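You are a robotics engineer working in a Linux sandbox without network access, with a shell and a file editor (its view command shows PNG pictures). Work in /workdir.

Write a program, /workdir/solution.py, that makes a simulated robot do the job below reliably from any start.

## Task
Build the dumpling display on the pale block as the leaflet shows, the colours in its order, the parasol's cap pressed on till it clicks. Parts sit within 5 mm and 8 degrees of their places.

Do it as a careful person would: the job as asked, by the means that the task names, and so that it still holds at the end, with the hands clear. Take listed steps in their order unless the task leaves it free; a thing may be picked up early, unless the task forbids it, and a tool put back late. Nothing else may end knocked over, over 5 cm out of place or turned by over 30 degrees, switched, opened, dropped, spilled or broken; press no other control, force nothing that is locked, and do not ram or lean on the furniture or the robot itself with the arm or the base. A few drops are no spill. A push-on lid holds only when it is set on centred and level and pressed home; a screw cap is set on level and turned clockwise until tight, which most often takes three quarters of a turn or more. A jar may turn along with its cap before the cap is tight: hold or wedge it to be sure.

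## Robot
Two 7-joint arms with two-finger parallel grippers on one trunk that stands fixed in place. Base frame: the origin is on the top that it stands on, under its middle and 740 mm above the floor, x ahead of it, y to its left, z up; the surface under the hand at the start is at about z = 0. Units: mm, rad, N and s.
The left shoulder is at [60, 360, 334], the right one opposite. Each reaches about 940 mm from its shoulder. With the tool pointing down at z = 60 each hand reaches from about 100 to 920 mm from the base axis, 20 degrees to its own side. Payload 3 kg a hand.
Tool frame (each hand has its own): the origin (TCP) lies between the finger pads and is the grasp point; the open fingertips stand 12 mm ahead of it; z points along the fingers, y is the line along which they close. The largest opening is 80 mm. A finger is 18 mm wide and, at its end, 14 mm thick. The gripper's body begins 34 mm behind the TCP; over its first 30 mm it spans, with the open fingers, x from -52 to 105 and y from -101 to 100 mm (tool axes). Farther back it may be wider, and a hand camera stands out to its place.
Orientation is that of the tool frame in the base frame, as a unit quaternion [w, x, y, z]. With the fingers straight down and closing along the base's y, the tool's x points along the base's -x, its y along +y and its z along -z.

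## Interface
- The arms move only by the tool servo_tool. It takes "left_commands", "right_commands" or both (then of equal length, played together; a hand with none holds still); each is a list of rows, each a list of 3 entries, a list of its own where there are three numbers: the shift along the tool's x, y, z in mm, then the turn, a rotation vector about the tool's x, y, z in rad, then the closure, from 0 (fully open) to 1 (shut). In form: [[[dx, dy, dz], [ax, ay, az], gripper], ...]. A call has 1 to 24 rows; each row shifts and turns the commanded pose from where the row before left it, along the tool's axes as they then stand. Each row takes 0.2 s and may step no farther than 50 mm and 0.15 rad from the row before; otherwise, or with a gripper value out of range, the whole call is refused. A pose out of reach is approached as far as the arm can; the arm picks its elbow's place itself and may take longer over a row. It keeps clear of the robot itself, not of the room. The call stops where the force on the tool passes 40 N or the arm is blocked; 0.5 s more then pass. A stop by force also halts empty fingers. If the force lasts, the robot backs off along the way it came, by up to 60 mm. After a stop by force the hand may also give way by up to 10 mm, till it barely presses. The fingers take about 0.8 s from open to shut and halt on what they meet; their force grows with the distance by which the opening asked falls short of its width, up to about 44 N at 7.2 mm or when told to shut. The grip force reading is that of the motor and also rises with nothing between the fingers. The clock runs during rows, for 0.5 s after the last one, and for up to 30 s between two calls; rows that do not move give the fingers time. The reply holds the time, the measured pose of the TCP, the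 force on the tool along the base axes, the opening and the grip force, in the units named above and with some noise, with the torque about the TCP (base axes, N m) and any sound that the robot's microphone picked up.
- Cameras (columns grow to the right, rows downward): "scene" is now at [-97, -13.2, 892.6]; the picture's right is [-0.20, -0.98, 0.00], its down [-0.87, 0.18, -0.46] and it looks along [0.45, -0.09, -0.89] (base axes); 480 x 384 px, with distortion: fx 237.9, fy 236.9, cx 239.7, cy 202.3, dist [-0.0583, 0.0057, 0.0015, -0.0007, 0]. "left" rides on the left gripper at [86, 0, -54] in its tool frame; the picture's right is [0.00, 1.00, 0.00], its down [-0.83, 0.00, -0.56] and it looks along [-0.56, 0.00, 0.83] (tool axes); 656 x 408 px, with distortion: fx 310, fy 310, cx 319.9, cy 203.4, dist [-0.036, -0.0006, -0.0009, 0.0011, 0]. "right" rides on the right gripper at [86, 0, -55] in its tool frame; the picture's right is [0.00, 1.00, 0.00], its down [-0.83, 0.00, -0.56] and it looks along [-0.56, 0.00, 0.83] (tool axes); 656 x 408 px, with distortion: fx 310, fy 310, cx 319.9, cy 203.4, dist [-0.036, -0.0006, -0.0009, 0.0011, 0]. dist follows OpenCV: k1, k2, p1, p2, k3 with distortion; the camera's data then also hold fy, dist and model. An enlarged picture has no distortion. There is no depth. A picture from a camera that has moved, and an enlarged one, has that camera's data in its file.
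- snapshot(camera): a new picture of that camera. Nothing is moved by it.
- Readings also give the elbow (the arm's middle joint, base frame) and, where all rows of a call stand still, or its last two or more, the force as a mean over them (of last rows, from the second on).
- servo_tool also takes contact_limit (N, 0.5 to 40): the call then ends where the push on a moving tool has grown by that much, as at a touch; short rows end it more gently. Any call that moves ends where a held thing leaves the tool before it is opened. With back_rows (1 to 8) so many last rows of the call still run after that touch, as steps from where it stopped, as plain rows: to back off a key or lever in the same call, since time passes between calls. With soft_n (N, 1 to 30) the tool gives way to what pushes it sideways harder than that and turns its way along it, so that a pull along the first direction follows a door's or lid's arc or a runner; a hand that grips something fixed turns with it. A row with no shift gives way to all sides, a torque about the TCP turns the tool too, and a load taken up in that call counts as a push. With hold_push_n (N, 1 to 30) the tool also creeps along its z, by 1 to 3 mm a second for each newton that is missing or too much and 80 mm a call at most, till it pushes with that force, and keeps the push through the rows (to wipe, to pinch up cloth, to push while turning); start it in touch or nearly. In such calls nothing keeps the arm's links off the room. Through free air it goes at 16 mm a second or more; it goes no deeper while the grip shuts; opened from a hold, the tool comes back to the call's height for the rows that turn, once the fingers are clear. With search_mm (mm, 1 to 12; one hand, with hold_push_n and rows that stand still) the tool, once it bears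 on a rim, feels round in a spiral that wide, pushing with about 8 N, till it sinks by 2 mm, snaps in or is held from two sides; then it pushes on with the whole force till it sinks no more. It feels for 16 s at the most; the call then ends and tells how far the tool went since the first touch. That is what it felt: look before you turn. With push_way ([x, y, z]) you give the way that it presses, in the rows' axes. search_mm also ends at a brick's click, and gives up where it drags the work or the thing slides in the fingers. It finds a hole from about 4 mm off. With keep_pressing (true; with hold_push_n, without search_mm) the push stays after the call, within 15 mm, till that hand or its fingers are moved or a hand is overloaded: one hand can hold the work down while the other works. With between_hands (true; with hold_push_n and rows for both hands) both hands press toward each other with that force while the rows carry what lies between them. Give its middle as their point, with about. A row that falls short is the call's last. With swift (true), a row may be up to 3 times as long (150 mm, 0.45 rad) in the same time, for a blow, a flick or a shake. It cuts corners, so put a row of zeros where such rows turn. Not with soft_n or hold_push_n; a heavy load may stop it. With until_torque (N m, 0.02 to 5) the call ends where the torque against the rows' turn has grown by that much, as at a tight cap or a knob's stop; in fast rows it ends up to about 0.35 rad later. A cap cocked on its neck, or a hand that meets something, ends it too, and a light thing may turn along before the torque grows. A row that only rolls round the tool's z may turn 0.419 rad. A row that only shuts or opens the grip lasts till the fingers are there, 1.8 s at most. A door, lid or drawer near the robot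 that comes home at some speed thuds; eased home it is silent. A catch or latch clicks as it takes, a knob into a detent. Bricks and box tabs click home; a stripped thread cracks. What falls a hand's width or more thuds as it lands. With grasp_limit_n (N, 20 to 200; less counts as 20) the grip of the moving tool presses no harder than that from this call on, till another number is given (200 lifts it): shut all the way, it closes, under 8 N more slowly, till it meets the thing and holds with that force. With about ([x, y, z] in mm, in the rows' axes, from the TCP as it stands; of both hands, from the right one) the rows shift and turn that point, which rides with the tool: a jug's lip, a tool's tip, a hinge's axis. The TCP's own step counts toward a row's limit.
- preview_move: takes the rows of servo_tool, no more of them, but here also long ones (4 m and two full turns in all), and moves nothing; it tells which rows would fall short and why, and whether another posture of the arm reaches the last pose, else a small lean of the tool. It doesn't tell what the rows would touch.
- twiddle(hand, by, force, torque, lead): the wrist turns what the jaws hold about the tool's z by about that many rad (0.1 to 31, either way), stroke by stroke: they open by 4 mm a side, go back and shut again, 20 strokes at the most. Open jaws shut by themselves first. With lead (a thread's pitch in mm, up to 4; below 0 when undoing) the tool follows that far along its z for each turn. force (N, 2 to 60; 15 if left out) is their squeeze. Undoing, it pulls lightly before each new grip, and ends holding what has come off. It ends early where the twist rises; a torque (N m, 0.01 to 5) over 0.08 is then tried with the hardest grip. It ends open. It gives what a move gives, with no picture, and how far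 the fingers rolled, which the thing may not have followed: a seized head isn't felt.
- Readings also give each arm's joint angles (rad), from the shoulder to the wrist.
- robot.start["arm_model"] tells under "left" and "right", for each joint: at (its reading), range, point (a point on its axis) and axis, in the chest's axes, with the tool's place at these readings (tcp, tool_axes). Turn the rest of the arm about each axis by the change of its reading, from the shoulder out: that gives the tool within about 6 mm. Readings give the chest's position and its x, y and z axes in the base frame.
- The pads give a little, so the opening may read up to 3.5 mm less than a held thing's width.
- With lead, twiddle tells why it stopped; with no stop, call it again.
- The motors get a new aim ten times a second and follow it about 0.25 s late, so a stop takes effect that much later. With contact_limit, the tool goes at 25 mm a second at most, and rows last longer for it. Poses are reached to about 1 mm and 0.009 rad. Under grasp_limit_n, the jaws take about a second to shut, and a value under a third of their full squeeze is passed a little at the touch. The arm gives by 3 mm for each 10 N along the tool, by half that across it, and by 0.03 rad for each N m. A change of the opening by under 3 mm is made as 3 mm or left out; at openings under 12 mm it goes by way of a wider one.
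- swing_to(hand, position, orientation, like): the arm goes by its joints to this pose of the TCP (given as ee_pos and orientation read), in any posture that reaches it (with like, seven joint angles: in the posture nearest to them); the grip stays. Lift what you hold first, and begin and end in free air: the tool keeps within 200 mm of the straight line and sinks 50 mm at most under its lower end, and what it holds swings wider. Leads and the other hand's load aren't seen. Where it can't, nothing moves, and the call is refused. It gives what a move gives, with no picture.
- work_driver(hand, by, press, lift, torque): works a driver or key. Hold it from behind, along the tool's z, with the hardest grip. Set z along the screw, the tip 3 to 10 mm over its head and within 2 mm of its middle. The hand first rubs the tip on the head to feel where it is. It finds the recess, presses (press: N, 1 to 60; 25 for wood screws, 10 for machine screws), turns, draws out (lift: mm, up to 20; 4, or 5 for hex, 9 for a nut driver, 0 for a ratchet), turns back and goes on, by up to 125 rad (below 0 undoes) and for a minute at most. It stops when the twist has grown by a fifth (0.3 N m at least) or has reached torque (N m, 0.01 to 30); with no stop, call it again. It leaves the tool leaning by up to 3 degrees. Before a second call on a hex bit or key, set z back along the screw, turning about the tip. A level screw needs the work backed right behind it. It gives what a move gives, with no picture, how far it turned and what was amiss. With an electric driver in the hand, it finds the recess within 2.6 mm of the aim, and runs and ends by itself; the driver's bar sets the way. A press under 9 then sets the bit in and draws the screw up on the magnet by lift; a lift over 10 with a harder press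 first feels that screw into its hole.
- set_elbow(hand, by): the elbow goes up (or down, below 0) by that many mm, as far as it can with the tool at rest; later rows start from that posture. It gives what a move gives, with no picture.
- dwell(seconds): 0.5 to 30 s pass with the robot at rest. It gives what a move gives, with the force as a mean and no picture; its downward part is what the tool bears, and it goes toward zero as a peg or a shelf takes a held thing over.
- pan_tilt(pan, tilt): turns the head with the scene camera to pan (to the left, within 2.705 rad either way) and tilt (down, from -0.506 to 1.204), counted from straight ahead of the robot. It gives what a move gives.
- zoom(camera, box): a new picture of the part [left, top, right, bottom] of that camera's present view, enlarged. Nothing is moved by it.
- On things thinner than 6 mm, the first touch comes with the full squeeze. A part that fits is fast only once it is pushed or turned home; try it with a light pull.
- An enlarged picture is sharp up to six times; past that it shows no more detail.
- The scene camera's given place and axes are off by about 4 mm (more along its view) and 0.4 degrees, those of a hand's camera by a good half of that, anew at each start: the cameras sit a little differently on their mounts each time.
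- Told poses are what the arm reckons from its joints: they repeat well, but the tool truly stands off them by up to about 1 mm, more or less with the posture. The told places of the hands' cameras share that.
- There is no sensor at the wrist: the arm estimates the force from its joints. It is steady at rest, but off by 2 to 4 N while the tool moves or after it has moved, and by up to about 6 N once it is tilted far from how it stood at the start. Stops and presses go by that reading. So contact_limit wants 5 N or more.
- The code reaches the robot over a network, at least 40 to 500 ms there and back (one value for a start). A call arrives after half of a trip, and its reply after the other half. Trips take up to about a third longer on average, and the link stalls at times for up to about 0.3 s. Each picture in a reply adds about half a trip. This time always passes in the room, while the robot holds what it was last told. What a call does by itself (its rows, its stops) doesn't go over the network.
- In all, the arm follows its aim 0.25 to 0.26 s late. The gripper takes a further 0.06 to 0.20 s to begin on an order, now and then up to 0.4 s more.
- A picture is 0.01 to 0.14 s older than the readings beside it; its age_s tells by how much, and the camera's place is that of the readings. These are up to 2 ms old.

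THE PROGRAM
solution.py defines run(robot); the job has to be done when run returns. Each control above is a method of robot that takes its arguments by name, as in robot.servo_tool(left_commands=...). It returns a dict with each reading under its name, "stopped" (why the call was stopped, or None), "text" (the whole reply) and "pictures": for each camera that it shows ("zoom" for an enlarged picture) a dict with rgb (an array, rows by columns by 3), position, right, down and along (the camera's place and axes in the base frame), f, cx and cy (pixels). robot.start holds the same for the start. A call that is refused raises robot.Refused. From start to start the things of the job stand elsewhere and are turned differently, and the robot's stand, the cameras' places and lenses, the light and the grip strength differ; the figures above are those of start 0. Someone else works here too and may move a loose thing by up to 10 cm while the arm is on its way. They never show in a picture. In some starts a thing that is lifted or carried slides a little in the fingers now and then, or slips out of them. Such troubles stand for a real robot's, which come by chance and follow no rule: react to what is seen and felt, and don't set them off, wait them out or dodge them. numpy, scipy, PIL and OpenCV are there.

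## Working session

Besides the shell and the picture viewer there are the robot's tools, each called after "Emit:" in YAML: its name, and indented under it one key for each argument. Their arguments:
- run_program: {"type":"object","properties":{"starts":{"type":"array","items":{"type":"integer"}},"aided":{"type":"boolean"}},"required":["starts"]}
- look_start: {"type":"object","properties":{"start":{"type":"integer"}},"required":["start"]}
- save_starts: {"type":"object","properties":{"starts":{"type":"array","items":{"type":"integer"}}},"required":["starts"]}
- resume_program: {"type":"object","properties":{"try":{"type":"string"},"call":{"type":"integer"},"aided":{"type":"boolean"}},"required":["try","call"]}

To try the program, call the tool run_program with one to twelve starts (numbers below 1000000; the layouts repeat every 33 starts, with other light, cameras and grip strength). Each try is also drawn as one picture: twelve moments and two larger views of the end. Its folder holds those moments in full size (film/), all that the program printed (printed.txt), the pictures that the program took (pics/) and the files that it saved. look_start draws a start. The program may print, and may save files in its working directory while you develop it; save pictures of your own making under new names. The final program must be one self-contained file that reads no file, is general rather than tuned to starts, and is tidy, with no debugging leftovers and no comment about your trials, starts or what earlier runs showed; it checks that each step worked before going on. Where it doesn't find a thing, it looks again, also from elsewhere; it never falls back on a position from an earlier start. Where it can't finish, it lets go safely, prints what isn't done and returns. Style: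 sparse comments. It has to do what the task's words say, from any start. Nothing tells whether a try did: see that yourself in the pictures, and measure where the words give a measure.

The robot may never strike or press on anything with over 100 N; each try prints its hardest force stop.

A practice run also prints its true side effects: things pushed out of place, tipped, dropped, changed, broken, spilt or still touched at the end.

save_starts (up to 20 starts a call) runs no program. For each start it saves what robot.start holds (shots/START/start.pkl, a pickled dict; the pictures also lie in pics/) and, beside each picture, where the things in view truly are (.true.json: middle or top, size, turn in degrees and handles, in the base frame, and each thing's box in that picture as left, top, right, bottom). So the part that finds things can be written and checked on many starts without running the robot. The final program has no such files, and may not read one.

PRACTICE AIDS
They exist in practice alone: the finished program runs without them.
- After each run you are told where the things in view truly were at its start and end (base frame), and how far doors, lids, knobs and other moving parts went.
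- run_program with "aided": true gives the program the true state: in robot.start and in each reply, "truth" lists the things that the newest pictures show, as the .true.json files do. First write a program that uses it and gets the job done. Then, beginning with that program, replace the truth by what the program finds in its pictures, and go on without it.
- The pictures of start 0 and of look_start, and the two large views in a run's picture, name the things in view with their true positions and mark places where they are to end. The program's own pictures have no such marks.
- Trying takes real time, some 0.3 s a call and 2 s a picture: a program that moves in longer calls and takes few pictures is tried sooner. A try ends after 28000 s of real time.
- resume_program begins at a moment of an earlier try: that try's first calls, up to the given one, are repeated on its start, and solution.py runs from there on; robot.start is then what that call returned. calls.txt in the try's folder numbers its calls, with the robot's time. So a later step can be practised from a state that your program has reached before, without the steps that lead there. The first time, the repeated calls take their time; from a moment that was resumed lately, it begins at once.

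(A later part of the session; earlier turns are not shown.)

```bash
cd /workdir; cat dev/src/e_vision.py dev/src/f_find.py
```

```text
# ---------------------------------------------------------------- vision

CAMERA = shift(85.7, 0, -54.9) @ spin(Y, -34.2) @ spin(Z, 90)
FINGER_PIECES = [np.array(list(itertools.product((-9.5, 9.5), (0, 15), (-8, 11)))),
                 np.array([(x, y, z) for x in (-11.5, 11.5) for y, z in ((7, -8), (17, -8), (14, -27), (28, -27))]),
                 np.array(list(itertools.product((-12, 12), (0, 28), (-36, -26))))]


class View:
    """A picture with its camera, and the fingers that stand in it. A hand's camera is placed by way of the tool."""

    def __init__(self, picture, arm=None):
        self.rgb = np.ascontiguousarray(picture["rgb"], np.uint8)
        self.size = np.array(self.rgb.shape[1::-1])
        axes = np.transpose([picture["right"], picture["down"], picture["along"]])
        self.told = arm.pose @ CAMERA if arm else pose(picture["position"], Rotation.from_matrix(axes).as_rotvec())
        self.focal = np.array([picture["f"], picture.get("fy", picture["f"])], float)
        self.middle = np.array([picture["cx"], picture["cy"]], float)
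        self.lens = np.array(picture.get("dist", np.zeros(5)), float)
        self.image = cv2.GaussianBlur(self.rgb.astype(np.float32), (0, 0), .7)
        self.logs = np.log(self.image + 6)
        self.slopes = {}
        self.grain = max(.06, float(np.median(np.sqrt(self.tensor(0)[..., [0, 2]].sum(2)))))
        self.arm, self.fingers = arm, []
        if arm:
            self.tool = arm.pose
            self.fingers = [apply(arm.pose, (piece + Y * arm.width / 2) * [1, side, 1])
                            for piece in FINGER_PIECES for side in (1, -1)]
        self.place(arm.mount if arm else np.zeros(6))

    def place(self, mount):
        self.camera = self.told @ pose(mount[:3], mount[3:])
        self.eye = spot(self.camera)

    def from_tool(self):
        """Changes over to the tool's frame."""
        back = inv(self.tool)
        self.camera, self.eye = back @ self.camera, apply(back, self.eye)
        self.fingers = [apply(back, piece) for piece in self.fingers]
        return self

    def project(self, points):
        v = (np.asarray(points, float) - self.eye) @ self.camera[:3, :3]
        depth = np.maximum(v[..., 2], 1)
        x, y = v[..., 0] / depth, v[..., 1] / depth
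        r = np.minimum(x * x + y * y, 2.5)
        k1, k2, p1, p2, k3 = self.lens
        gain = 1 + r * (k1 + r * (k2 + r * k3))
        bent = [x * gain + 2 * p1 * x * y + p2 * (r + 2 * x * x), y * gain + p1 * (r + 2 * y * y) + 2 * p2 * x * y]
        return np.clip(np.stack(bent, -1) * self.focal + self.middle, -2e4, 2e4)

    def sample(self, image, uv):
        flat = np.resize(uv.astype(np.float32), (uv.size // 2000 + 1, 1000, 2))
        values = cv2.remap(image, flat, None, cv2.INTER_LINEAR, borderMode=cv2.BORDER_REPLICATE)
        return values.reshape(-1, *image.shape[2:])[:uv.size // 2].reshape(uv.shape[:-1] + image.shape[2:])

    def hull(self, points):
        return cv2.convexHull(self.project(points).astype(np.float32), returnPoints=False)[:, 0]

    def open_parts(self, pieces=(), margin=2):
        """A map that is 1 where neither the fingers nor these convex pieces are in the way."""
        free = np.ones(self.rgb.shape[:2], np.uint8)
        for piece in [*self.fingers, *pieces]:
            if ((piece - self.eye) @ self.camera[:3, 2]).min() > 5:
                cv2.fillConvexPoly(free, self.project(piece)[self.hull(piece)].round().astype(np.int32), 0)
        free[[0, -1]] = free[:, [0, -1]] = 0
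        return cv2.erode(free, np.ones((2 * margin + 1,) * 2, np.uint8)).astype(np.float32)

    def tensor(self, blur):
        if blur not in self.slopes:
            image = np.sqrt((cv2.GaussianBlur(self.image, (0, 0), blur) if blur else self.image) + 6)
            du, dv = (cv2.Sobel(image, cv2.CV_32F, a, 1 - a) * (1 + blur) / 8 for a in (1, 0))
            self.slopes[blur] = np.stack([(du * du).sum(2), (du * dv).sum(2), (dv * dv).sum(2)], -1)
        return self.slopes[blur]

    def edginess(self, uv, normals, blur):
        """From 0 to 1: how clearly an edge with these normals runs through these pixels."""
        a, b, c = np.moveaxis(self.sample(self.tensor(blur), uv), -1, 0)
        u, v = normals[..., 0], normals[..., 1]
        across = np.maximum(a * u * u + 2 * b * u * v + c * v * v, 0)
        strength = np.maximum(np.sqrt(across) - np.sqrt(np.maximum(a + c - across, 0)), 0)
        return strength / (strength + 3 * self.grain)

    def edges(self, uv, normals, reach):
        """The offset of the best edge along each normal, and how far it is to be trusted."""
        offsets = np.arange(-reach - 1, reach + 1.1, .5)
        lines = uv[:, None] + normals[:, None] * offsets[:, None]
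        along = normals[:, None, ::-1] * [1, -1]
        profile = sum(self.sample(self.image, lines + along * k) for k in (-1.5, 0, 1.5)) / 3
        slope = norm((profile[:, 2:] - profile[:, :-2]) / (2 * np.sqrt(profile.mean(1, keepdims=True) + 6)), axis=2)
        before, here, after = slope[:, :-2], slope[:, 1:-1], slope[:, 2:]
        offsets = offsets[2:-2]
        merit = here * ((here >= before) & (here > after))
        pick = np.arange(len(uv)), np.argmax(np.sqrt(merit) * np.exp(-.7 * (offsets / reach) ** 2), 1)
        shifted = (before - after)[pick] / np.minimum((before - 2 * here + after)[pick], -1e-6) / 4
        return offsets[pick[1]] + np.clip(shifted, -.5, .5), merit[pick] ** 2 / (merit[pick] ** 2 + (2 * self.grain) ** 2)


class Outline:
    """Points, in a shape's own frame, on those of its edges that a view shows."""

    def __init__(self, view, figure, T, free, floor=-np.inf):
        self.view = view
        eye = apply(inv(T), view.eye)
        loops = [hull[view.hull(apply(T, hull))] for hull in figure.hulls]
        loops += [mark for mark, facing in figure.marks if unit(eye - mark.mean(0)) @ facing > .15]
        rows = [np.zeros((0, 7))]
        for k, loop in enumerate(loops):
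            uv, sides = view.project(apply(T, loop)), np.roll(loop, -1, 0) - loop
            run = np.r_[0, np.cumsum(np.minimum(norm(np.roll(uv, -1, 0) - uv, axis=1), 900))]
            side, share = np.divmod(np.interp(np.arange(1.5, run[-1], max(3, run[-1] / 200)), run, np.arange(len(run))), 1)
            side = side.astype(int)
            rows.append(np.c_[loop[side] + sides[side] * share[:, None], unit(sides[side]), np.full(len(side), k)])
        rows = np.vstack(rows)
        places = apply(T, rows[:, :3])
        rows = rows[(view.sample(free, view.project(places)) > .5) & (places[:, 2] > floor)]
        rows = rows[~figure.hides(rows[:, :3], eye)]
        self.points, self.outer = rows[:, :3], rows[:, 6] < len(figure.hulls)
        self.pixels = self.seen_at(T)
        self.normals = unit(view.project(apply(T, self.points + .05 * rows[:, 3:6])) - self.pixels)[:, ::-1] * [1, -1]
        sort = (np.arctan2(*self.normals.T) / np.pi * 4).round().astype(int) % 8 + 8 * rows[:, 6].astype(int)
        self.weights = np.bincount(sort, minlength=1)[sort] ** -.5

    def thinned(self, count):
        some = np.linspace(0, len(self.points) - 1, min(count, len(self.points))).astype(int)
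        for name in "points", "outer", "pixels", "normals", "weights":
            setattr(self, name, getattr(self, name)[some])
        return self

    def seen_at(self, T):
        return self.view.project(apply(T, self.points))

    def slide(self, T):
        return ((self.seen_at(T) - self.pixels) * self.normals).sum(-1)


def in_sight(view, figure, T, behind=(), floor=-np.inf, points=55):
    return len(Outline(view, figure, T, view.open_parts(behind), floor).points) > points


def robust_step(slopes, offsets, trust, so_far, reach):
    """Least squares in units of the prior's spread, paying ever less heed to stray edges."""
    step = np.zeros(slopes.shape[1])
    for scale in np.geomspace(reach, max(.6, reach / 4), 5):
        weighted = slopes.T * trust / (1 + ((offsets - slopes @ step) / scale) ** 2) ** 2
        step = np.linalg.solve(weighted @ slopes + np.eye(len(step)), weighted @ offsets - so_far)
    return step


def locate(sights, figure, guess, spread, frame=None, floor=-np.inf):
    """Fits a figure to the edges in views; gives its pose and the share of its outline that was found.

    sights: for each view, the hulls that stand in its way.
    spread: how far the guess may be off (shift, then turn in rad) along the axes of frame.
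    """
    frame = guess if frame is None else frame
    spread, local = np.array(spread, float), inv(frame) @ guess
    free = {view: view.open_parts(behind) for view, behind in sights.items()}

    def moved(x):
        return frame @ pose(x[..., :3] * spread[:3], x[..., 3:6] * spread[3:]) @ local

    def outlines(T):
        lines = [Outline(view, figure, T, free[view], floor) for view in sights]
        return [line for line in lines if len(line.points) >= 8]

    def refine(x):
        x = np.r_[x, 0]
        for reach in (3, 2, 1.5):
            lines = outlines(moved(x))
            if not lines:
                return guess, 0., -1
            offsets, trust = np.hstack([line.view.edges(line.pixels, line.normals, reach) for line in lines])
            nudged = moved(x + .01 * np.eye(7)[:6])
            slopes = np.vstack([np.c_[line.slide(nudged).T * 100, line.outer * .5] for line in lines])
            offsets = offsets - slopes[:, 6] * x[6]
            step = robust_step(slopes, offsets, trust, x, reach)
            x = x + step
        found = trust * np.exp(-.5 * ((offsets - slopes @ step) / .7) ** 2)
        support = np.average(found, weights=np.hstack([line.weights for line in lines]))
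        return moved(x), support, support - .004 * x @ x

    lines = [line.thinned(110) for line in outlines(guess)]
    if not lines:
        return guess, 0.
    swing = np.max([norm(line.seen_at(moved(np.eye(6))) - line.pixels, axis=2).mean(1) for line in lines], 0) + 1e-6
    rng = np.random.default_rng(0)
    tries = rng.normal(size=(2500, 6)) * 1.3 * (spread > 0)
    for blur in (8, 4, 2, 1, 0):
        if blur > max(2, swing.max() / 4):
            continue
        pixels = [line.seen_at(moved(tries)) for line in lines]
        edged = np.hstack([line.view.edginess(uv, line.normals, blur) for line, uv in zip(lines, pixels)])
        merit = np.average(edged, 1, np.hstack([line.weights for line in lines]))
        order = np.argsort(.004 * (tries ** 2).sum(1) - merit)[:200]
        apart = cdist(*[np.hstack(pixels)[order].reshape(len(order), -1)] * 2) > (1.5 + blur) * np.sqrt(edged.shape[1])
        best = [0]
        for i in range(len(order)):
            if len(best) < min(3 + 4 * blur, 11) and apart[i, best].all():
                best.append(i)
        tries = tries[order[best]]
        if blur:
            scatter = np.minimum(.4, .7 * blur / swing) * (spread > 0)
            tries = np.vstack([tries, (tries + rng.normal(size=(90, 1, 6)) * scatter).reshape(-1, 6)])
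    return max((refine(x) for x in tries), key=lambda fit: fit[2])[:2]


def calibrate(views, block):
    """Finds how the hand cameras sit on their mounts, and the block, from several views of it."""
    arms = list(dict.fromkeys(view.arm for view in views))
    spread = np.r_[10, 10, .5, .05, np.tile([3, 3, 3, .005, .005, .005], len(arms))]

    def arrange(x):
        x = x * spread
        for arm, mount in zip(arms, x[4:].reshape(-1, 6)):
            arm.mount = mount
        for view in views:
            view.place(view.arm.mount)
        return block @ pose(x[:3], Z * x[3])

    arrange(np.zeros(len(spread)))
    fits = [locate({view: ()}, BLOCK, block, (8, 8, 3, .004, .004, .015)) for view in views]
    fits = [(view, Outline(view, BLOCK, T, view.open_parts())) for view, (T, support) in zip(views, fits) if support > .4]
    if any(sum(view.arm is arm for view, _ in fits) < 2 for arm in arms):
        raise Trouble("the hand cameras do not see the block")
    x = np.zeros(len(spread))
    for reach in (30, 10, 4, 2, 1.5):
        found = [view.edges(line.pixels, line.normals, 1.5) for view, line in fits]

        def slides(x):
            T = arrange(x)
            return np.concatenate([line.slide(T) for _, line in fits])

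        now = slides(x)
        slopes = np.transpose([slides(x + .01 * e) - now for e in np.eye(len(x))]) * 100
        offsets, trust = np.hstack(found)
        x = x + robust_step(slopes, offsets - now, trust * .1, x, reach)
    return arrange(x)


# ---------------------------------------------------------------- finding things

TABLE = (70, 720), (-700, 620)


def table_grid(step, area=TABLE):
    return np.stack(np.meshgrid(*[np.arange(*span, step) for span in area], [0], indexing="ij"), -1)[:, :, 0]


def covers(shape, T, places, margin=0):
    return (np.abs(apply(inv(T), places)) < shape.corners[0].max(0) + margin)[:, :2].all(1)


def peaks(merits, places, apart, count):
    """Indices of the places with the best merits, no two of them near each other."""
    merits, best = merits.copy(), []
    while len(best) < count and len(merits) and merits.max() > 0:
        best.append(merits.argmax())
        merits[norm(places - places[best[-1]], axis=1) < apart] = 0
    return best


def border_of(face):
    return face[:, None] + (np.roll(face, -1, 0) - face)[:, None] * np.linspace(.1, .9, 6)[:, None]


def contrasts(views, mix, face, places, yaws, gap):
    """For each place and yaw, how much a flat face stands out from its surroundings in a mix of the colours."""
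    sides = np.roll(face, -1, 0) - face
    inward = unit(np.cross(np.cross(sides[0], sides[1]), sides))[:, None]
    probes = border_of(face) + np.multiply.outer([gap, -gap], inward)
    merits = np.zeros((len(places), len(yaws)))
    for view in views:
        layers = np.dstack([cv2.GaussianBlur(view.logs @ np.float32(mix), (0, 0), gap / 8), view.open_parts()])
        for merit, yaw in zip(merits.T, yaws):
            inner, outer = view.sample(layers, view.project(places[:, None, None] + apply(spin(Z, yaw), probes)[:, None]))
            contrast = (np.tanh(2.5 * (inner - outer)[..., 0]) * (inner * outer)[..., 1]).mean(2)
            merit += contrast.mean(1) + .5 * contrast.min(1)
    return merits


FIXTURE_LOOKS = {
    "block": ((0, 1, 0), rectangle(360, 96, DECK), np.arange(-102, -77, 6)),
    "leaflet": ((-1, 0, 1.6), PAGE, np.arange(-18, 19, 6)),
    "tray": ((-1.5, 0, 1.2), rectangle(198, 262, 10), np.arange(-130, -49, 8)),
    "rack": ((-2, 0, 1), rectangle(186, 118, DECK * .6), np.arange(-138, -41, 8))}


def find_fixture(views, name, figure, others):
    """Where a fixture stands in wide views, clear of the others (shape, pose); None if it does not show."""
    mix, face, yaws = FIXTURE_LOOKS[name]
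    places = table_grid(14).reshape(-1, 3)
    for shape, T in others:
        places = places[~covers(shape, T, places, 40)]
    merits = contrasts(views, mix, face, places, yaws, 12)
    fits = []
    for i in peaks(merits.max(1) - max(.4, .6 * merits.max()), places, 60, 4):
        nearby = places[i] + table_grid(3, [(-15, 16)] * 2).reshape(-1, 3)
        fine_yaws = yaws[merits[i].argmax()] + np.arange(-6, 7, 1.5)
        fine = contrasts(views, mix, face, nearby, fine_yaws, 6)
        j, k = np.unravel_index(fine.argmax(), fine.shape)
        guess = pose(nearby[j]) @ spin(Z, fine_yaws[k])
        for view in views[1:]:
            shown = view.sample(view.open_parts(), view.project(apply(guess, border_of(face)))).mean()
            T, support = locate({view: ()}, figure, guess, (12, 12, 0, 0, 0, .06), floor=FIXTURES[name].length - 3)
            fits.append(((support - .3) * fine.max() * shown, T))
    score, T = max(fits, key=lambda fit: fit[0], default=(0, None))
    return T if score > .04 else None


def find_wall(views, way, distances, spans, behind):
    """How far off a wall stands in this direction, from the dark line at its foot."""
    strip = np.multiply.outer(distances, way)[:, None] + np.multiply.outer(spans, np.abs(np.cross(way, Z)))
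    dips = []
    for view in views:
        shade, free = np.moveaxis(view.sample(np.dstack([view.logs[..., 1], view.open_parts(behind)]),
                                              view.project(strip)), 2, 0)
        dips.append((np.minimum(shade[:-8], shade[8:]) - shade[4:-4]) * free[:-8] * free[8:])
    depth = np.clip(dips, -.1, .3).sum((0, 2))
    return distances[4 + depth.argmax()]


def tints(logs):
    return logs @ np.float32([[1, 0, 0], [-1, -1, 1], [0, 1, 0]])


def table_tint(view):
    return np.median(view.sample(tints(view.logs), view.project(table_grid(10, ((150, 520), (-480, 480))))), (0, 1))


TINT_SPREAD = np.float32([.17, .25, .4])
HUES = {  # a dumpling's tint from close by, in light or shade, and how much it varies
    "green": ((-.46, -.56, .15), (.08, .14, .6)), "brown": ((.31, .03, -.5), (.08, .08, .6)),
    "white": ((-.17, .19, .2), (.08, .1, .6)), "yellow": ((-.05, -.9, .35), (.1, .3, .6)),
    "pink": ((.25, .37, -.15), (.12, .09, .6))}


def tint_gap(view, logs, tint):
    return norm((tints(logs) - view.arm.table_tint - np.float32(tint)) / TINT_SPREAD, axis=-1)


def core(shape, points):
    return points * [.55, .55, .8] + Z * shape.length * .1


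def colour_of(view, shape, T):
    line = Outline(view, shape, T, view.open_parts())
    points = core(shape, line.points[line.outer]) if line.outer.any() else [Z * shape.length / 2]
    return np.median(view.sample(view.logs, view.project(apply(T, points))), 0)


def strangeness(view, kind, T):
    """By how much a dumpling at this pose is more like one of another colour than like its own kind."""
    tint = tints(colour_of(view, DUMPLING, T)) - view.arm.table_tint
    gaps = {DUMPLINGS[colour]: norm((tint - usual) / spread) for colour, (usual, spread) in HUES.items()}
    return gaps[kind] - min(gaps.values())


def has_tint(view, kind, T):
    return (tint_gap(view, colour_of(view, kind.shape, T), kind.tint) < 3.4
            and not (kind.shape is DUMPLING and strangeness(view, kind, T)))


def changed(view, before, places):
    """Those of the places that look different than they did in an earlier view."""
    now = view.sample(view.image, view.project(places))
    low, high = (before.sample(spread(before.image, np.ones((3, 3))), before.project(places))
                 for spread in (cv2.erode, cv2.dilate))
    now *= np.median((low + high + 2) / (2 * now + 2), 0)
    return places[np.maximum(now - high, low - now).max(1) > 6]


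def scan(view, kind, places, behind):
    """Likely spots of a loose part in a view from above: for each its merit, and poses with the likeliest first."""
    leeway = 2.5 if kind in (STICKS, POLES) else 1  # so thin a part takes on the tint around it
    like = np.exp(-.5 * (tint_gap(view, view.logs, kind.tint) / leeway) ** 2) * view.open_parts(behind, 0)
    rests = [*kind.rests, *kind.odd_rests]
    middle = apply(rests[0], Z * kind.shape.length / 2)
    places = places[view.sample(cv2.dilate(like, np.ones((9, 9))), view.project(places + middle)) > .25]
    merits = np.zeros((len(places), len(rests)), np.float32)
    for k, rest in enumerate(rests):
        line = Outline(view, kind.shape, pose(view.eye * [1, 1, 0]) @ rest, np.ones_like(like))
        some = np.flatnonzero(line.outer)[::max(1, line.outer.sum() // 20)]
        rim, inside = apply(rest, line.points[some]), apply(rest, core(kind.shape, line.points[some]))
        for batch in np.array_split(np.arange(len(places)), len(places) // 4000 + 1):
            edged = view.edginess(view.project(places[batch, None] + rim), line.normals[some], 0).mean(1) ** 2
            batch, edged = batch[edged > .015], edged[edged > .015]
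            merits[batch, k] = edged * view.sample(like, view.project(places[batch, None] + inside)).mean(1)
    spots = []
    for i in peaks(merits.max(1) - .015, places, max(22, kind.shape.length / 3), 8):
        around = norm(places - places[i], axis=1) < 10
        local = merits[around] * np.where(np.arange(len(rests)) < len(kind.rests), 2, 1)
        likely = [k for k in np.argsort(-local.max(0)) if local[:, k].max() > local.max() / 6]
        spots.append((merits[i].max(), [(pose(places[around][local[:, k].argmax()]) @ rests[k], k >= len(kind.rests))
                                        for k in likely]))
    return spots
```

```bash
cd /workdir; sed -n 1,370p dev/src/g_job.py
```

```text
# ---------------------------------------------------------------- the job

HOVER = 55
LET_GO = 108
PIVOT = 11
SURE, CLEAR = .42, .62
EASY = 11
LOOKOUTS = [(400, 340, 600, -24), (380, 190, 520, -28), (360, 400, 480, -10)]


def room(back, side, floor=0):
    """The table, the walls ahead and to the right, and the robot's mast and feet."""
    return [box(HERE, 4000, 4000, -100, floor), box(shift(back + 192), 400, 4000, 0, 2000),
            box(shift(0, -side - 192), 4000, 400, 0, 2000), box(shift(-30), 200, 130, 0, 1000),
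            *[drum(shift(60, y), radius, 0, top) for y in (360, -360) for radius, top in ((77, 70), (66, 140))]]


def deck_around(T):
    return spot(T) * [1, 1, 0] + rectangle(125, 125, DECK)


class Thing:
    """Its seat is its pose on its base, or on the table if it has none; without a seat it is held or lost."""

    def __init__(self, name, shape):
        self.name, self.shape = name, shape
        self.base = self.seat = None

    @property
    def pose(self):
        return self.base.pose @ self.seat if self.base else self.seat

    @pose.setter
    def pose(self, T):
        self.seat = inv(self.base.pose) @ T if self.base else T

    def hulls(self):
        return [apply(self.pose, corners) for corners in ([PAGE] if self.shape is LEAFLET else self.shape.corners)]


class Part(Thing):
    """A thing that belongs in the display, at its home: a base and a seat on it."""

    def __init__(self, kind, home, slot=None):
        super().__init__(kind.name, kind.shape)
        self.kind, self.turns, self.home, self.slot = kind, kind.turns, home, slot
        self.base, self.seat = slot or (None, None)
        self.offered = self.done = False
        self.failed = []

    @property
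    def place(self):
        """Its pose in a perfect display."""
        base, seat = self.home
        return (base.place if isinstance(base, Part) else base.pose) @ seat

    def socketed(self, T):
        """Its pose in the block, where it can only lean a little, with its top where the pose T has it."""
        pivot = self.place @ shift(z=PIVOT)
        top = apply(inv(pivot) @ T, Z * self.shape.length)
        if norm(top[:2]) > 9:
            raise Trouble(f"the {self.name} does not stand in its socket")
        return pivot @ pose(rotvec=np.cross(Z, unit(top))) @ shift(z=-PIVOT)


class Job:
    def __init__(self, robot):
        self.robot = robot
        self.arms = [Arm(robot, side) for side in ("left", "right")]
        self.lenses = {arm: View(robot.start["pictures"][arm.side]) for arm in self.arms}
        self.room = room(580, 535, floor=268)  # the least there is, until the walls are seen
        self.walls = self.first_views = None
        self.clicked = False
        self.legs = {}
        self.fixtures = [Thing(name, shape) for name, shape in FIXTURES.items()]
        self.block, self.leaflet, self.tray, self.rack = self.fixtures
        sticks = [Part(STICKS, (self.block, seat), (self.rack, slot)) for seat, slot in zip(STICK_SLOTS, RACK_STICKS)]
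        dumplings = [Part(DUMPLINGS[colour], (stick, shift(z=SHOULDER + DUMPLING.length * row)))
                     for row, colours in enumerate(ROWS) for stick, colour in zip(sticks, colours)]
        sign = Part(SIGNS, (self.block, SIGN_SLOT), (self.rack, RACK_SIGN))
        self.pole = Part(POLES, (self.block, POLE_HOLE), (self.rack, RACK_POLE))
        self.canopy = Part(CANOPIES, (self.pole, shift(z=COLLAR - HUB_FOOT)))
        self.cap = Part(CAPS, (self.pole, shift(z=CAP_SEAT)))
        self.parts = [*sticks, *dumplings, sign, self.pole, self.canopy, self.cap]

    # ---- what stands where

    def things(self):
        return [thing for thing in self.fixtures + self.parts
                if thing.seat is not None and (thing.base is None or thing.base.seat is not None)]

    def riders(self, base):
        return [part for part in self.parts if part.base is base]

    def solids(self, but=()):
        return self.room + [(thing.pose @ T, half) for thing in self.things() if thing not in but
                            for T, half in thing.shape.solids]

    def other(self, arm):
        return self.arms[1 - self.arms.index(arm)]

    def ground(self, step):
        """Places where a loose part may rest: on the table, or on the tray, the block or the rack."""
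        places = table_grid(step).reshape(-1, 3)
        for thing, height in (self.tray, TRAY_FLOOR), (self.block, DECK), (self.rack, DECK):
            places[covers(thing.shape, thing.pose, places), 2] = height
        return places[(places[:, 0] < self.walls[0]) & (places[:, 1] > -self.walls[1])
                      & ~covers(LEAFLET, self.leaflet.pose, places, 10)]

    # ---- looking

    def look(self, arm, points=None, margin=0):
        """A picture from a hand camera, enlarged so as to just hold the points."""
        if points is None:
            return View(self.robot.snapshot(camera=arm.side)["pictures"][arm.side], arm)
        lens = self.lenses[arm]
        lens.told = arm.pose @ CAMERA
        lens.place(arm.mount)
        pixels = np.clip(lens.project(points), 0, lens.size)
        half = lens.size * np.clip(((np.ptp(pixels, axis=0) + 36 + 2 * margin) / lens.size).max(), 1 / 6, 1) / 2
        middle = np.clip((pixels.min(0) + pixels.max(0)) / 2, half, lens.size - half)
        frame = np.r_[middle - half, middle + half].round().astype(int).tolist()
        return View(self.robot.zoom(camera=arm.side, box=frame)["pictures"]["zoom"], arm)

    def screens(self, view, things):
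        """Hulls of the parts that may stand between the camera and these things."""
        def distance(thing):
            return norm(np.vstack(thing.hulls()) - view.eye, axis=1).min()

        arm, reach = view.arm, min(map(distance, things))
        held = [apply(view.tool @ arm.in_hand, hull) for hull in arm.held.shape.corners] if arm.held else []
        return held + [hull for part in self.things() if part in self.parts and part not in things
                       and (things[0] in self.fixtures or distance(part) < reach) and part is not things[0].base
                       for hull in part.hulls()]

    def fit(self, view, thing, about=None, slack=1):
        """Where a view shows a thing that should be near its pose, and how surely: just SURE if it is out of sight."""
        T, figure, things, floor = thing.pose, thing.shape, [thing], -np.inf
        if thing in self.fixtures:
            frame, spread = pose(about), (3, 3, .2, 0, 0, .012)
        elif thing.base in self.fixtures:
            things += self.riders(thing)
            figure = group(*[(member.shape, inv(T) @ member.pose) for member in things])
            frame, spread, floor = T @ shift(z=PIVOT), (1.2, 1.2, .3, .02, .02, .02), DECK
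        elif thing.base:
            frame, spread = T, (2, 2, 1.5, .02, .02, 0)
        else:
            turn = 0 if T[2, 2] > .95 and figure is not SIGN else min(.15, 4 / figure.length)
            tilt = turn / 2 if figure is DUMPLING else 0
            frame, spread = pose(apply(T, Z * figure.length / 2)), (4, 4, .3, tilt, tilt, turn)
        spread = np.multiply(spread, (slack, slack, 1, 1, 1, 1))
        behind = self.screens(view, things)
        top_shows = thing.base is not self.block or in_sight(view, figure, T, behind, T[2, 3] + thing.shape.length - 30, 8)
        if not (top_shows and in_sight(view, figure, T, behind, floor)):
            return T, SURE
        return locate({view: behind}, figure, T, spread, frame, floor)

    def refit(self, view, thing, about):
        """Measures a thing anew, after what it stands on."""
        if thing.base:
            with contextlib.suppress(Trouble):
                self.refit(view, thing.base, about)
        T, support = self.fit(view, thing, about)
        if support < SURE:
            raise Trouble(f"the {thing.name} is not where it was")
        thing.pose = thing.socketed(T) if thing.base is self.block else T

    def turn_about(self, view, part):
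        """Takes a part to lie end for end if that fits the view better, and tells whether it does."""
        before, support = part.pose, self.fit(view, part)[1]
        part.pose = before @ part.shape.reversal
        if self.fit(view, part)[1] > max(support, SURE) + .04:
            return True
        part.pose = before
        return False

    def refit_held(self, arm):
        """Measures how the part lies in the fingers. If it seems to have slid, a look from higher up has to agree."""
        shape, sights = arm.held.shape, {}
        frame = pose(rotvec=Y * np.arctan2(*arm.in_hand[[0, 2], 2]))
        wide = 5, .8, 7, .15 if shape is DUMPLING else .008, .14, .4 if shape is STICK else .02
        for rise in 0, 25:
            if rise:
                arm.slide(shift(z=rise) @ arm.pose)
            view = self.look(arm, apply(arm.pose @ arm.in_hand, np.vstack(shape.corners)), margin=12).from_tool()
            if not in_sight(view, shape, arm.in_hand):
                return
            sights[view] = ()
            snug, slid = (locate(sights, shape, arm.in_hand, spread, frame)
                          for spread in ((1.2, .7, 1, .006, .012, .015), wide))
            T, support = slid if slid[1] > snug[1] + .03 else snug
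            if support < SURE:
                tipped = [locate(sights, shape, spin(Y, turn) @ arm.in_hand, wide, frame) for turn in (-32, -18, 18, 32)]
                T, support = max([(T, support), *[(T, share - .1) for T, share in tipped]], key=lambda fit: fit[1])
            if near(T, arm.in_hand, 2.5, 2.5):
                break
        if support > SURE:
            arm.in_hand = T

    def overview(self, lookout):
        for arm in self.arms:
            arm.open(0)
            self.park(arm, lookout)
        views = [View(self.robot.snapshot(camera="scene")["pictures"]["scene"]), *map(self.look, self.arms)]
        for view in views[1:]:
            if view.arm.table_tint is None:
                view.arm.table_tint = table_tint(view)
        return views

    def find_fixtures(self, views):
        for k, thing in enumerate(self.fixtures):
            riders = [(part.shape, part.seat) for part in self.riders(thing) if thing is self.rack]
            others = [(other.shape, other.pose) for other in self.fixtures[:k] if other.seat is not None]
            T = find_fixture(views, thing.name, group((thing.shape, HERE), *riders), others)
            if T is not None and not (thing is self.block and thing.seat is not None and near(T, thing.pose, 8, 2)):
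                thing.pose = T
        if any(thing.seat is None for thing in self.fixtures):
            return False
        if not self.walls:
            behind, foot = self.leaflet.hulls(), self.leaflet.pose[0, 3]
            back = find_wall(views[1:], X, foot + np.arange(80, 260, 4), np.arange(-520, 520, 10), behind)
            side = find_wall(views[1:], -Y, np.arange(480, 800, 4), np.arange(150, 600, 10), behind)
            self.walls, self.room = (back, side), room(back, side)
        return True

    def find_seated(self, part):
        """Looks for a part in its slot of the rack and, if it has been brought there, at its home."""
        best, place = CLEAR if part.slot else SURE + .05, (None, None)
        for part.base, part.seat in filter(None, (part.slot, part.offered and part.home)):
            if part.base.seat is not None:
                views = [self.look(arm, np.vstack(part.hulls())) for arm in self.arms]
                fits = [(*self.fit(view, part, slack=1 if part.slot else 2), view) for view in views]
                (_, doubt, _), (T, support, view) = sorted(fits, key=lambda fit: fit[1])
                if support > best and doubt > .33 and (part.kind is STICKS or has_tint(view, part.kind, T)):
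                    best, place = support, (part.base, part.seat)
        part.base, part.seat = place

    def inspect(self, overviews, part, poses):
        """Takes a close look at a spot; gives how well the best pose fits, or 0 if the tint is wrong, and that pose."""
        view = self.look(overviews[0].arm, np.vstack([apply(T, np.vstack(part.shape.corners)) for T, _ in poses]))
        fits = []
        for part.seat, odd in poses:
            T, support = self.fit(view, part, slack=.6)
            fits.append((support - .16 * odd, support, T))
            if part.shape is DUMPLING and not odd and (support > .77 or not part.failed):
                break
        part.seat = None
        _, support, T = max(fits, key=lambda fit: fit[0])
        return support * has_tint(view, part.kind, T), T

    def inspect_long(self, overviews, part, poses):
        """The same from both hands, for a long part, which may lie either way round or lean on something."""
        shape, middle = part.shape, Z * part.shape.length / 2
        part.seat = poses[0][0]
        region = [apply(part.seat, middle) * [1, 1, 0] + ring(shape.length / 2 + 15, z) for z in (0, 60)]
        views = [self.look(overview.arm, np.vstack(region)) for overview in overviews]
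        for view, overview in zip(views, overviews):  # from afar the two cameras agree only by way of the block
            block = spot(self.block.pose)
            view.eye = view.eye + block - spot(self.fit(overview, self.block, block, slack=2)[0])
        sights = {view: self.screens(view, [part]) for view in views}
        part.seat, fits = None, []
        guesses = [T for up in range(3) for T in [T for T, _ in poses if abs(T[2, up]) > .9][:3]]
        for T, end in itertools.product(guesses, (HERE, shape.reversal)):
            centre = apply(T, middle)
            ray = unit(views[0].eye - centre)
            across = unit(np.cross(ray, T[:3, 2]))
            along_ray = pose(centre, Rotation.from_matrix(np.c_[np.cross(across, ray), across, ray]).as_rotvec())
            level = pose(centre, Z * np.arctan2(T[1, 2], T[0, 2]))
            for frame, spread, doubt in ((level, (11, 5, 1.5, 0, 0, .1), 0),
                                         (along_ray, (11, 3, 16, .3 if shape is SIGN else .04, .25, .07), .07)):
                fitted, support = locate(sights, shape, T @ end, spread, frame)
                lowest = apply(fitted, np.vstack(shape.corners))[:, 2].min()
                afloat = lowest - DECK * (lowest > DECK / 2)
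                fits.append((support - doubt - max(0, abs(afloat) - 5) / 25, shift(z=-afloat) @ fitted))
        support, T = max(fits, key=lambda fit: fit[0])
        return support * any(has_tint(view, part.kind, T) for view in views), T

    def find_loose(self, views, parts):
        """Scans the table for parts of one kind, and takes a close look at each likely spot."""
        kind, ground = parts[0].kind, self.ground(2.5)
        behind = [hull for thing in self.things() if thing.base or thing is self.leaflet for hull in thing.hulls()]
        spots = []
        for view, other in views, views[::-1]:
            places = changed(view, self.first_views[view.arm], ground) if parts[0].slot else ground
            spots += [(merit, poses, (view, other)) for merit, poses in scan(view, kind, places, behind)]
        middle, found = Z * kind.shape.length / 2, []
        taken = [apply(part.pose, Z * part.shape.length / 2) for part in self.things() if part in self.parts]
        for _, poses, overviews in sorted(spots, key=lambda likely: -likely[0])[:len(parts) + 6]:
            if sum(support > CLEAR for support, _ in found) == len(parts):
                break
            if all(norm(place - apply(poses[0][0], middle)) > 18 for place in taken):
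                support, T = (self.inspect_long if parts[0].slot else self.inspect)(overviews, parts[0], poses)
                if support > SURE + .02:
                    found.append((support, T))
                    if support > CLEAR or len(parts) > 1:
                        taken.append(apply(T, middle))
        for part, (_, T) in zip(parts, sorted(found, key=lambda fit: -fit[0])):
            part.seat = T
            if kind is SIGNS:  # it is alike on both faces
                part.turns = turns(180)

    def survey(self, needed):
        """Finds the fixtures and all loose parts anew, from other lookouts too while a needed part is missing."""
        for part in self.parts:
            if part.base is None:
                part.seat = None
        dead_ends = sum(arm is None for part in needed for arm, _ in part.failed)
        for lookout in np.roll(LOOKOUTS, -dead_ends, 0):
            views = self.overview(lookout)
            self.first_views = self.first_views or dict(zip(self.arms, views[1:]))
            self.find_fixtures(views)
            for part in needed:
                if part.seat is None:
                    self.find_seated(part)
            missing = [part for part in self.parts if part.seat is None]
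            for kind in dict.fromkeys(part.kind for part in missing):
                self.find_loose(views[1:], [part for part in missing if part.kind is kind])
            if all(part.seat is not None for part in needed):
                break

    def get_bearings(self):
        for arm in self.arms:
            arm.slide(shift(z=400 - arm.pose[2, 3]) @ arm.pose)
        if not any(self.find_fixtures(self.overview(lookout)) for lookout in LOOKOUTS):
            raise Trouble("block, leaflet, tray and rack are not all in sight")
        views = []
        for arm, side in zip(self.arms, (-1, 1)):
            self.park(self.other(arm))
            arm.open(80)
            for sector in 110, 25, -60:
                goals = np.array([[pose(apply(self.block.pose, (x, 0, DECK))) @ spin(Y, tilt)
                                   @ tool_pose(Z * 125, side * (sector + turn))]
                                  for x in (-60, 0, 60) for turn in (0, -18, 18) for tilt in (0, 12, 24)])
                with contextlib.suppress(Trouble):
                    self.go(arm, goals, 80)
                    views.append(self.look(arm))
        self.block.pose = calibrate(views, self.block.pose)
        self.survey([part for part in self.parts if not part.slot])

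    # ---- moving

    def go(self, arm, routes, opening, mates=()):
        """Takes the hand to the outer end of the best of these routes, and tells which that is."""
        solids, other = self.solids(), self.other(arm)
        rough = tightness(routes, opening, solids, self.solids(mates))
        cost, postures = rate(arm, routes, rough, solids, other.outline(other.q))
        for best in np.argsort(cost)[:min(5, np.isfinite(cost).sum())]:
            way = find_way(arm, postures[best], arm.hand(), solids, other.outline(other.q))
            if way and all(map(arm.swing, way[:-1])) and arm.swing(way[-1], routes[best, -1]):
                return best
        raise Awkward(f"no room for the {arm.side} hand")

    def park(self, arm, lookout=LOOKOUTS[0]):
        x, y, z, lean = lookout
        goal = tool_pose((x, y * np.sign(arm.shoulder[1]), z), 0, lean)
        if not near(arm.pose, goal, 6, 3):
            self.go(arm, goal[None, None], arm.width)
        if arm.parked is None:
            arm.parked = arm.outline(arm.q)

    def taking(self, part, T, grasp):
        """Routes to a part at the pose T, one for each of its turns."""
        goals = T @ part.turns @ grasp.tool
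        return np.stack([grasp.withdrawn(goals, distance) for distance in (0, HOVER / 2, HOVER)], 1)

    def entry(self, part, base, seat):
        """Where the part is let go, and how far above that it is clear of its base."""
        T = base.pose @ seat if base else seat
        if part.shape is DUMPLING and base:
            T = base.pose @ shift(z=max(seat[2, 3] + 1, LET_GO))
```

```bash
cd /workdir; sed -n 371,760p dev/src/g_job.py
```

```text
        return T, base.shape.length - (inv(base.pose) @ T)[2, 3] if base else 0

    def giving(self, part, base, seat, tool):
        """Routes to a seat, one for each turn of the part."""
        T, depth = self.entry(part, base, seat)
        goals = T @ part.turns @ tool
        routes = pose(np.outer([0, .5, 1], Z * (depth + 26))) @ goals[:, None]
        if part is self.canopy and base:  # it hovers aside, or it would hide the pole
            across = goals[:, :3, 0]
            aside = pose(unit(across * [1, 1, 0]) * -np.interp(across[:, 2:], (-.7, -.5, 0, .7), (15, 33, 56, 79)))
            routes = np.concatenate([routes, aside[:, None] @ routes[:, -1:]], 1)
        return routes

    def leg(self, part, grasp, routes, solids):
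        """How crowded the hand is along these routes at best, and a function for the further cost with an arm."""
        key = grasp, routes.tobytes(), np.round([T for T, _ in solids], 1).tobytes()
        if key not in self.legs:
            rough = tightness(routes, grasp.opening, solids, self.solids([part]))
            self.legs[key] = rough.min(), functools.cache(
                lambda arm: rate(arm, routes, rough - rough.min(), solids, self.other(arm).parked)[0].min())
        return self.legs[key]

    def choose(self, part, T, base=None, seat=None):
        """The cost, arm and grasp of the best way to bring a part from the pose T to a seat, or just to lift it."""
        best = np.inf, None, None
        solids = self.solids([part])
        own = [(T @ piece, half) for piece, half in part.shape.solids]
        arms = sorted(self.arms, key=lambda arm: norm(spot(T) - arm.shoulder))
        options = [(grasp.bias + 3 * k + sum(1.5 + 5 * (g is grasp) for a, g in part.failed if a is arm), arm, grasp)
                   for k, arm in enumerate(arms) for grasp in part.kind.grasps if not (base and grasp.askew)]
        for cost, arm, grasp in sorted(options, key=lambda option: option[0]):
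            if cost > best[0] - 2:
                break
            legs = [self.leg(part, grasp, self.taking(part, T, grasp), solids + own)]
            if seat is not None and cost + legs[0][0] < best[0]:
                legs.append(self.leg(part, grasp, self.giving(part, base, seat, grasp.tool), solids))
            cost += sum(crowded for crowded, _ in legs)
            for _, strain in legs:
                cost += strain(arm) if cost < best[0] - 1 else np.inf
            if cost < best[0]:
                best = cost, arm, grasp
        return best

    # ---- handling parts

    def check_hold(self, arm):
        if arm.width < arm.grasp.width / 2:
            part, arm.held = arm.held, None
            raise Trouble(f"the {part.name} slipped out")

    def approach(self, arm, part, grasp):
        """Hovers over a part and measures; gives its pose, turned as it is to be gripped."""
        arm.open(grasp.opening)
        for _ in range(3):
            planned = part.pose
            turn = part.turns[self.go(arm, self.taking(part, planned, grasp), grasp.opening, [part])]
            around = deck_around(planned) if part.base else apply(planned, Z * 10) + ring(22, 0)
            view = self.look(arm, np.vstack([*part.hulls(), around]))
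            if part is self.cap and not part.base and self.turn_about(view, part):
                raise Awkward("the cap points the other way")
            self.refit(view, part, spot(planned))
            if part.shape is DUMPLING and strangeness(view, part.kind, part.pose) > .9:
                raise Trouble(f"this is no {part.name}")
            if near(planned @ turn @ grasp.tool, part.pose @ turn @ grasp.tool, 7, 8):
                break
        return part.pose @ turn

    def grip(self, arm, part, grasp):
        T = self.approach(arm, part, grasp)
        goal = shift(z=-grasp.sink) @ T @ grasp.tool
        touched = arm.slide(*[grasp.withdrawn(goal, left) for left in (HOVER - 12, 4, 2, 0)], step=7, contact_limit=9)
        short = norm(spot(arm.pose) - spot(goal)) > 3.5
        if not short:
            arm.open(0)
        if not -3 < arm.width - grasp.width < 1.5:
            arm.open(grasp.opening)
            arm.slide(grasp.withdrawn(goal, HOVER))
            part.offered = False
            raise (Awkward if short and not touched else Trouble)(f"the fingers did not get the {part.name}")
        centred = shift(y=-spot(inv(arm.pose) @ T @ grasp.tool)[1])
        arm.held, arm.grasp, arm.in_hand = part, grasp, centred @ inv(arm.pose) @ T
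        part.base = part.seat = None
        arm.heard_click = False
        return T

    def draw_out(self, arm, T):
        """Stands the part upright, so that it can't wedge in its slot, and sees that the rack stays behind."""
        part, gripped, load = arm.held, arm.pose, arm.load
        pivot = pose(apply(T, Z * PIVOT))
        upright = pivot @ pose(rotvec=np.cross(T[:3, 2], Z)) @ inv(pivot) @ T @ inv(arm.in_hand)
        arm.slide(*[shift(z=rise) @ upright for rise in (0, 0, 3, 8, 16, 28)])
        view, raised = self.look(arm, deck_around(T), margin=40), arm.pose @ inv(gripped)
        stayed = self.fit(view, self.rack, spot(T))[1]
        hanging = locate({view: self.screens(view, [self.rack])}, RACK, raised @ self.rack.pose,
                         (2, 2, 2, .07, .07, .07), raised @ pivot)[1]
        if hanging > max(stayed + .1, SURE) or stayed < SURE and arm.load > load + 3.5:
            arm.slide(gripped, step=4, contact_limit=15)
            self.release(arm, *part.slot, HOVER)
            raise Awkward(f"the {part.name} was wedged in the rack")
        arm.slide(shift(z=HOVER) @ upright)

    def lift(self, arm):
        """Lifts a loose part, slantwise if something stands close beside it."""
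        rises = np.array([6, 14, 28, HOVER])
        drifts = np.vstack([np.zeros(3), ring(.4, 0, 8)])[:, None] * rises[:, None]
        paths = pose(drifts.reshape(-1, 3)).reshape(9, 4, 4, 4) @ [arm.grasp.withdrawn(arm.pose, rise) for rise in rises]
        room = np.minimum(clearance(carry(paths, arm.hand()), self.solids()), 9).sum(1)
        arm.slide(*paths[room.argmax() if room.max() > room[0] + 6 else 0])

    def take(self, arm, part, grasp):
        in_rack = part.base is self.rack
        T = self.grip(arm, part, grasp)
        if in_rack:
            self.draw_out(arm, T)
        else:
            self.lift(arm)
        self.check_hold(arm)

    def aim(self, arm, base, seat):
        """Hovers over a seat and measures; gives the tool's pose for letting go and the way up from there."""
        part = arm.held
        for _ in range(3):
            routes = self.giving(part, base, seat, inv(arm.in_hand))
            self.check_hold(arm)
            best = self.go(arm, routes, arm.grasp.opening)
            self.check_hold(arm)
            T, depth = self.entry(part, base, seat)
            self.refit_held(arm)
            if base:
                arm.read(self.robot.dwell(seconds=.5))  # the arm creeps a little after a move
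                view = self.look(arm, np.vstack([deck_around(T), *(base.hulls() if base in self.parts else ())]))
                self.refit(view, base, spot(T))
            T, depth = self.entry(part, base, seat)
            goal = T @ part.turns[best] @ inv(arm.in_hand)
            if near(goal, routes[best, 0], 8, 5):
                break
        return goal, T[:3, 2] if base else Z, depth

    def give(self, arm, base, seat):
        part = arm.held
        for attempt in range(7):
            goal, up, depth = self.aim(arm, base, seat)
            turn = 2.4 * attempt
            goal = shift(*np.array([np.cos(turn), np.sin(turn)]) * .3 * max(0, attempt - 1)) @ goal
            arm.settle(pose(up * (depth + 6)) @ goal, spot(arm.in_hand), .8 if part.shape is DUMPLING else .3)
            self.check_hold(arm)
            part.offered |= base is part.home[0]
            seated = not (part.shape is DUMPLING and base)
            arm.slide(pose(up * -3 * seated) @ goal, step=3 if seated else 5, contact_limit=8)
            self.check_hold(arm)
            short = (spot(arm.pose) - spot(goal)) @ up
            if not base or short < max(depth / 3, 4):
                break
            arm.slide(pose(up * (max(depth, short) + 26)) @ goal)
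            if short > depth + 10:
                raise Trouble(f"something is in the way of the {part.name}")
        else:
            raise Trouble(f"the {part.name} does not go in")
        self.release(arm, base, seat, max(depth + 26, HOVER))

    def press_cap(self, arm):
        for force in 20, 32:
            if not arm.heard_click:
                arm.slide(pose(self.pole.pose[:3, 2] * -16) @ arm.pose, step=1.5, contact_limit=force)
        self.clicked = arm.heard_click

    def tops_off(self, part, base):
        return base in self.parts and part is [rider for rider in self.parts if rider.home[0] is base][-1]

    def straighten(self, arm, base):
        """Sticks and pole can lean in the block; the last part on them serves to stand them up.

        A loaded stick doesn't balance, so it is rocked over to rest just past upright on a wall of its slot.
        """
        home = spot(arm.held.place)
        across = base.place[:3, 1] * np.sign((spot(arm.pose @ arm.in_hand) - home) @ base.place[:3, 1])
        upright = base.place @ inv(base.pose) @ arm.pose
        for offset in (3.5, -1.8) if base.kind is STICKS else (0,):
            miss = (home + across * offset - spot(upright @ arm.in_hand)) * [1, 1, 0]
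            arm.slide(pose(miss) @ upright, step=2, contact_limit=8)
        base.base, base.seat = base.home

    def release(self, arm, base, seat, rise):
        part = arm.held
        if part is self.cap and base and not self.clicked:
            self.press_cap(arm)
        if self.tops_off(part, base):
            self.straighten(arm, base)
        arm.let_go()
        part.base, part.seat = base, seat
        arm.slide(pose((base.pose[:3, 2] if base else Z) * rise) @ arm.pose)

    def confirm(self, arm, part):
        """Checks that a part sits where it was put, and tells how far it is beside its place in the display."""
        around = deck_around(part.pose) if part.base else spot(part.pose) + ring(20, 0)
        view = self.look(arm, np.vstack([*part.hulls(), around]))
        if part.base:
            with contextlib.suppress(Trouble):
                self.refit(view, part.base, spot(part.pose))
        T, support = self.fit(view, part)
        if support < SURE or norm(spot(T) - spot(part.pose)) > 5 or angle(T[:3, 2], part.pose[:3, 2]) > 6:
            raise Trouble(f"the {part.name} is not seen in its place")
        if part.base is self.block:
            part.pose = part.socketed(T)
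        middle = Z * part.shape.length / 2
        return norm((apply(T, middle) - apply(part.place, middle))[:2])

    def finish(self, arm, part, grasp):
        """Confirms a part, and takes hold of it again while its stack leans or the cap has not clicked."""
        base, seat = part.base, part.seat
        for attempt in range(4):
            viewer = arm
            if part is self.cap and base:  # from the side, the pole's lean doesn't show well
                self.park(arm)
                viewer = min(self.arms, key=lambda arm: norm(spot(arm.pose) - spot(part.pose)))
            leaning = self.confirm(viewer, part) > 3.4 and self.tops_off(part, base)
            loose = part is self.cap and base and not self.clicked
            if attempt == 3 or not (leaning or loose):
                break
            self.grip(arm, part, grasp)
            self.release(arm, base, seat, HOVER)
        if loose:
            raise Trouble("the cap did not click")

    def move(self, part, base, seat):
        _, arm, grasp = self.choose(part, part.pose, base, seat)
        self.legs.clear()
        origin = part.base, part.seat
        try:
            if not arm:
                raise Trouble(f"there is no way to bring the {part.name} to its place")
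            self.park(self.other(arm))
            if base and part.base is base:
                self.approach(arm, part, grasp)
            else:
                self.take(arm, part, grasp)
                self.give(arm, base, seat)
            self.finish(arm, part, grasp)
        except Trouble as trouble:
            part.failed.append((arm, grasp))
            if arm and arm.held:
                self.put_back(arm, *origin)
            if not isinstance(trouble, Awkward):
                part.base = part.seat = None
            raise

    def put_back(self, arm, base, seat):
        with contextlib.suppress(Trouble):
            self.give(arm, base, seat)
        for _ in range(3):
            with contextlib.suppress(Trouble):
                self.set_down(arm)
        if arm.held:
            raise Hopeless(f"the {arm.held.name} can't be put down")

    def free_places(self, count):
        """Places on the bare table, the roomiest first."""
        places = self.ground(40)
        places = places[(places[:, 0] > 180) & (np.abs(places[:, 1]) < 480) & (places[:, 2] == 0)]
        space = sum(clearance(np.c_[places + Z * 20, np.full(len(places), radius)][:, None], self.solids()[1:])
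                    for radius in (30, 60, 90))
        merits = space - norm(places - [350, 0, 0], axis=1) / 20
        return places[peaks(merits - merits.min(), places, 90, count)]

    def set_down(self, arm):
        if not arm.held:
            return
        level = pose(-apply(arm.pose, spot(arm.in_hand))) @ arm.pose
        lowest = min(apply(level @ arm.in_hand, np.vstack(arm.held.shape.corners))[:, 2].min(),
                     carry(level, hand_spheres(arm.width))[:, 2].min() - 10)
        goals = (pose(self.free_places(8) - Z * lowest)[:, None] @ turns(30) @ level).reshape(-1, 4, 4)
        best = self.go(arm, pose(np.outer([0, 1], Z * 26)) @ goals[:, None], arm.grasp.opening)
        self.give(arm, None, goals[best] @ arm.in_hand)

    @contextlib.contextmanager
    def supposing(self, parts):
        """For planning: as if these parts were at home."""
        before = [(part.base, part.seat) for part in parts]
        for part in parts:
            part.base, part.seat = part.home
        yield
        for part, place in zip(parts, before):
            part.base, part.seat = place

    def onward(self, part, T):
        """The cost of bringing a loose part home from the pose T, and the seat to head for: home, or else its slot."""
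        seats = [part.home, part.slot] if part.slot else [part.home]
        return min(((self.choose(part, T, *seat)[0] + 3 * k, seat) for k, seat in enumerate(seats)), key=lambda way: way[0])

    def restage(self, part):
        """Lays a part elsewhere if that is easier than bringing it home from where it lies, when its turn comes."""
        earlier = [other for other in self.parts[:self.parts.index(part)] if not other.done]
        easy = 2 * EASY if part.slot else EASY
        with self.supposing(earlier):
            direct = self.onward(part, part.pose)[0]
            if direct < easy + 3:
                return
            later = self.choose(part, part.pose)[0]
        now = self.choose(part, part.pose)[0]
        if now >= direct - 5 or earlier and now >= later - 3:
            return
        rests = part.kind.rests
        for place in self.free_places(5):
            stages = [pose(place) @ rest for rest in rests[::1 + len(rests) // 13]]
            with self.supposing(earlier):
                costs = [self.onward(part, stage)[0] for stage in stages]
            handy = [stages[i] for i in np.argsort(costs)[:6] if costs[i] < easy]
            efforts = [self.choose(part, part.pose, None, stage)[0] for stage in handy]
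            if handy and min(efforts) < min(now + easy + 2, direct - 3):
                return self.move(part, None, handy[np.argmin(efforts)])
        if np.isinf(direct) and not earlier:
            self.shunt(part)

    def shunt(self, part):
        """Carries a part, as it lies, to a roomier place, from where there may be more ways."""
        corners = np.vstack(part.hulls())
        foot = np.r_[corners[:, :2].mean(0), corners[:, 2].min()]
        for place, turn in itertools.product(self.free_places(8), turns(90)):
            stage = pose(place) @ turn @ pose(-foot) @ part.pose
            if norm(place - foot) > 60 and np.isfinite(self.choose(part, part.pose, None, stage)[0]):
                self.move(part, None, stage)
                raise Awkward(f"the {part.name} was hard to get at")

    def look_ahead(self):
        """Moves canopy and cap while there is still room to get at them."""
        for part in self.canopy, self.cap:
            if part.base is None and part.seat is not None:
                try:
                    self.restage(part)
                except Trouble as trouble:
                    print(f"{part.name}: {trouble}")

    def swap_for_easier(self, part):
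        """Of loose parts that are alike, one that is hard to get at waits till its neighbours are gone."""
        twins = [twin for twin in self.parts if twin.kind is part.kind and twin.base is None and twin.seat is not None]
        if len(twins) > 1 and self.choose(part, part.pose, *part.home)[0] > EASY:
            twin = min(twins, key=lambda twin: self.choose(twin, twin.pose, *part.home)[0])
            part.seat, part.failed, twin.seat, twin.failed = twin.seat, twin.failed, part.seat, part.failed

    def install(self, part):
        for _ in range(8):
            try:
                if part.seat is None:
                    self.survey([part])
                if part.seat is None:
                    raise Hopeless(f"the {part.name} is not to be found")
                if part.base is None:
                    self.swap_for_easier(part)
                    self.restage(part)
                    if part.slot and self.onward(part, part.pose)[1] is part.slot:
                        self.move(part, *part.slot)
                self.move(part, *part.home)
                part.done = True
                return
            except Trouble as trouble:
                print(f"{part.name}: {trouble}")
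        raise Hopeless(f"the {part.name} could not be put in its place")

    def leave(self):
        for arm in self.arms:
            with contextlib.suppress(Trouble):
                self.set_down(arm)
                self.park(arm)


def run(robot):
    job = Job(robot)
    try:
        job.get_bearings()
        for _, parts in itertools.groupby(job.parts, lambda part: part.shape):
            job.look_ahead()
            for part in parts:
                job.install(part)
    except (Trouble, Hopeless, robot.Refused) as trouble:
        print(f"Stopped: {trouble}. Not done:", ", ".join(part.name for part in job.parts if not part.done))
    job.leave()
```

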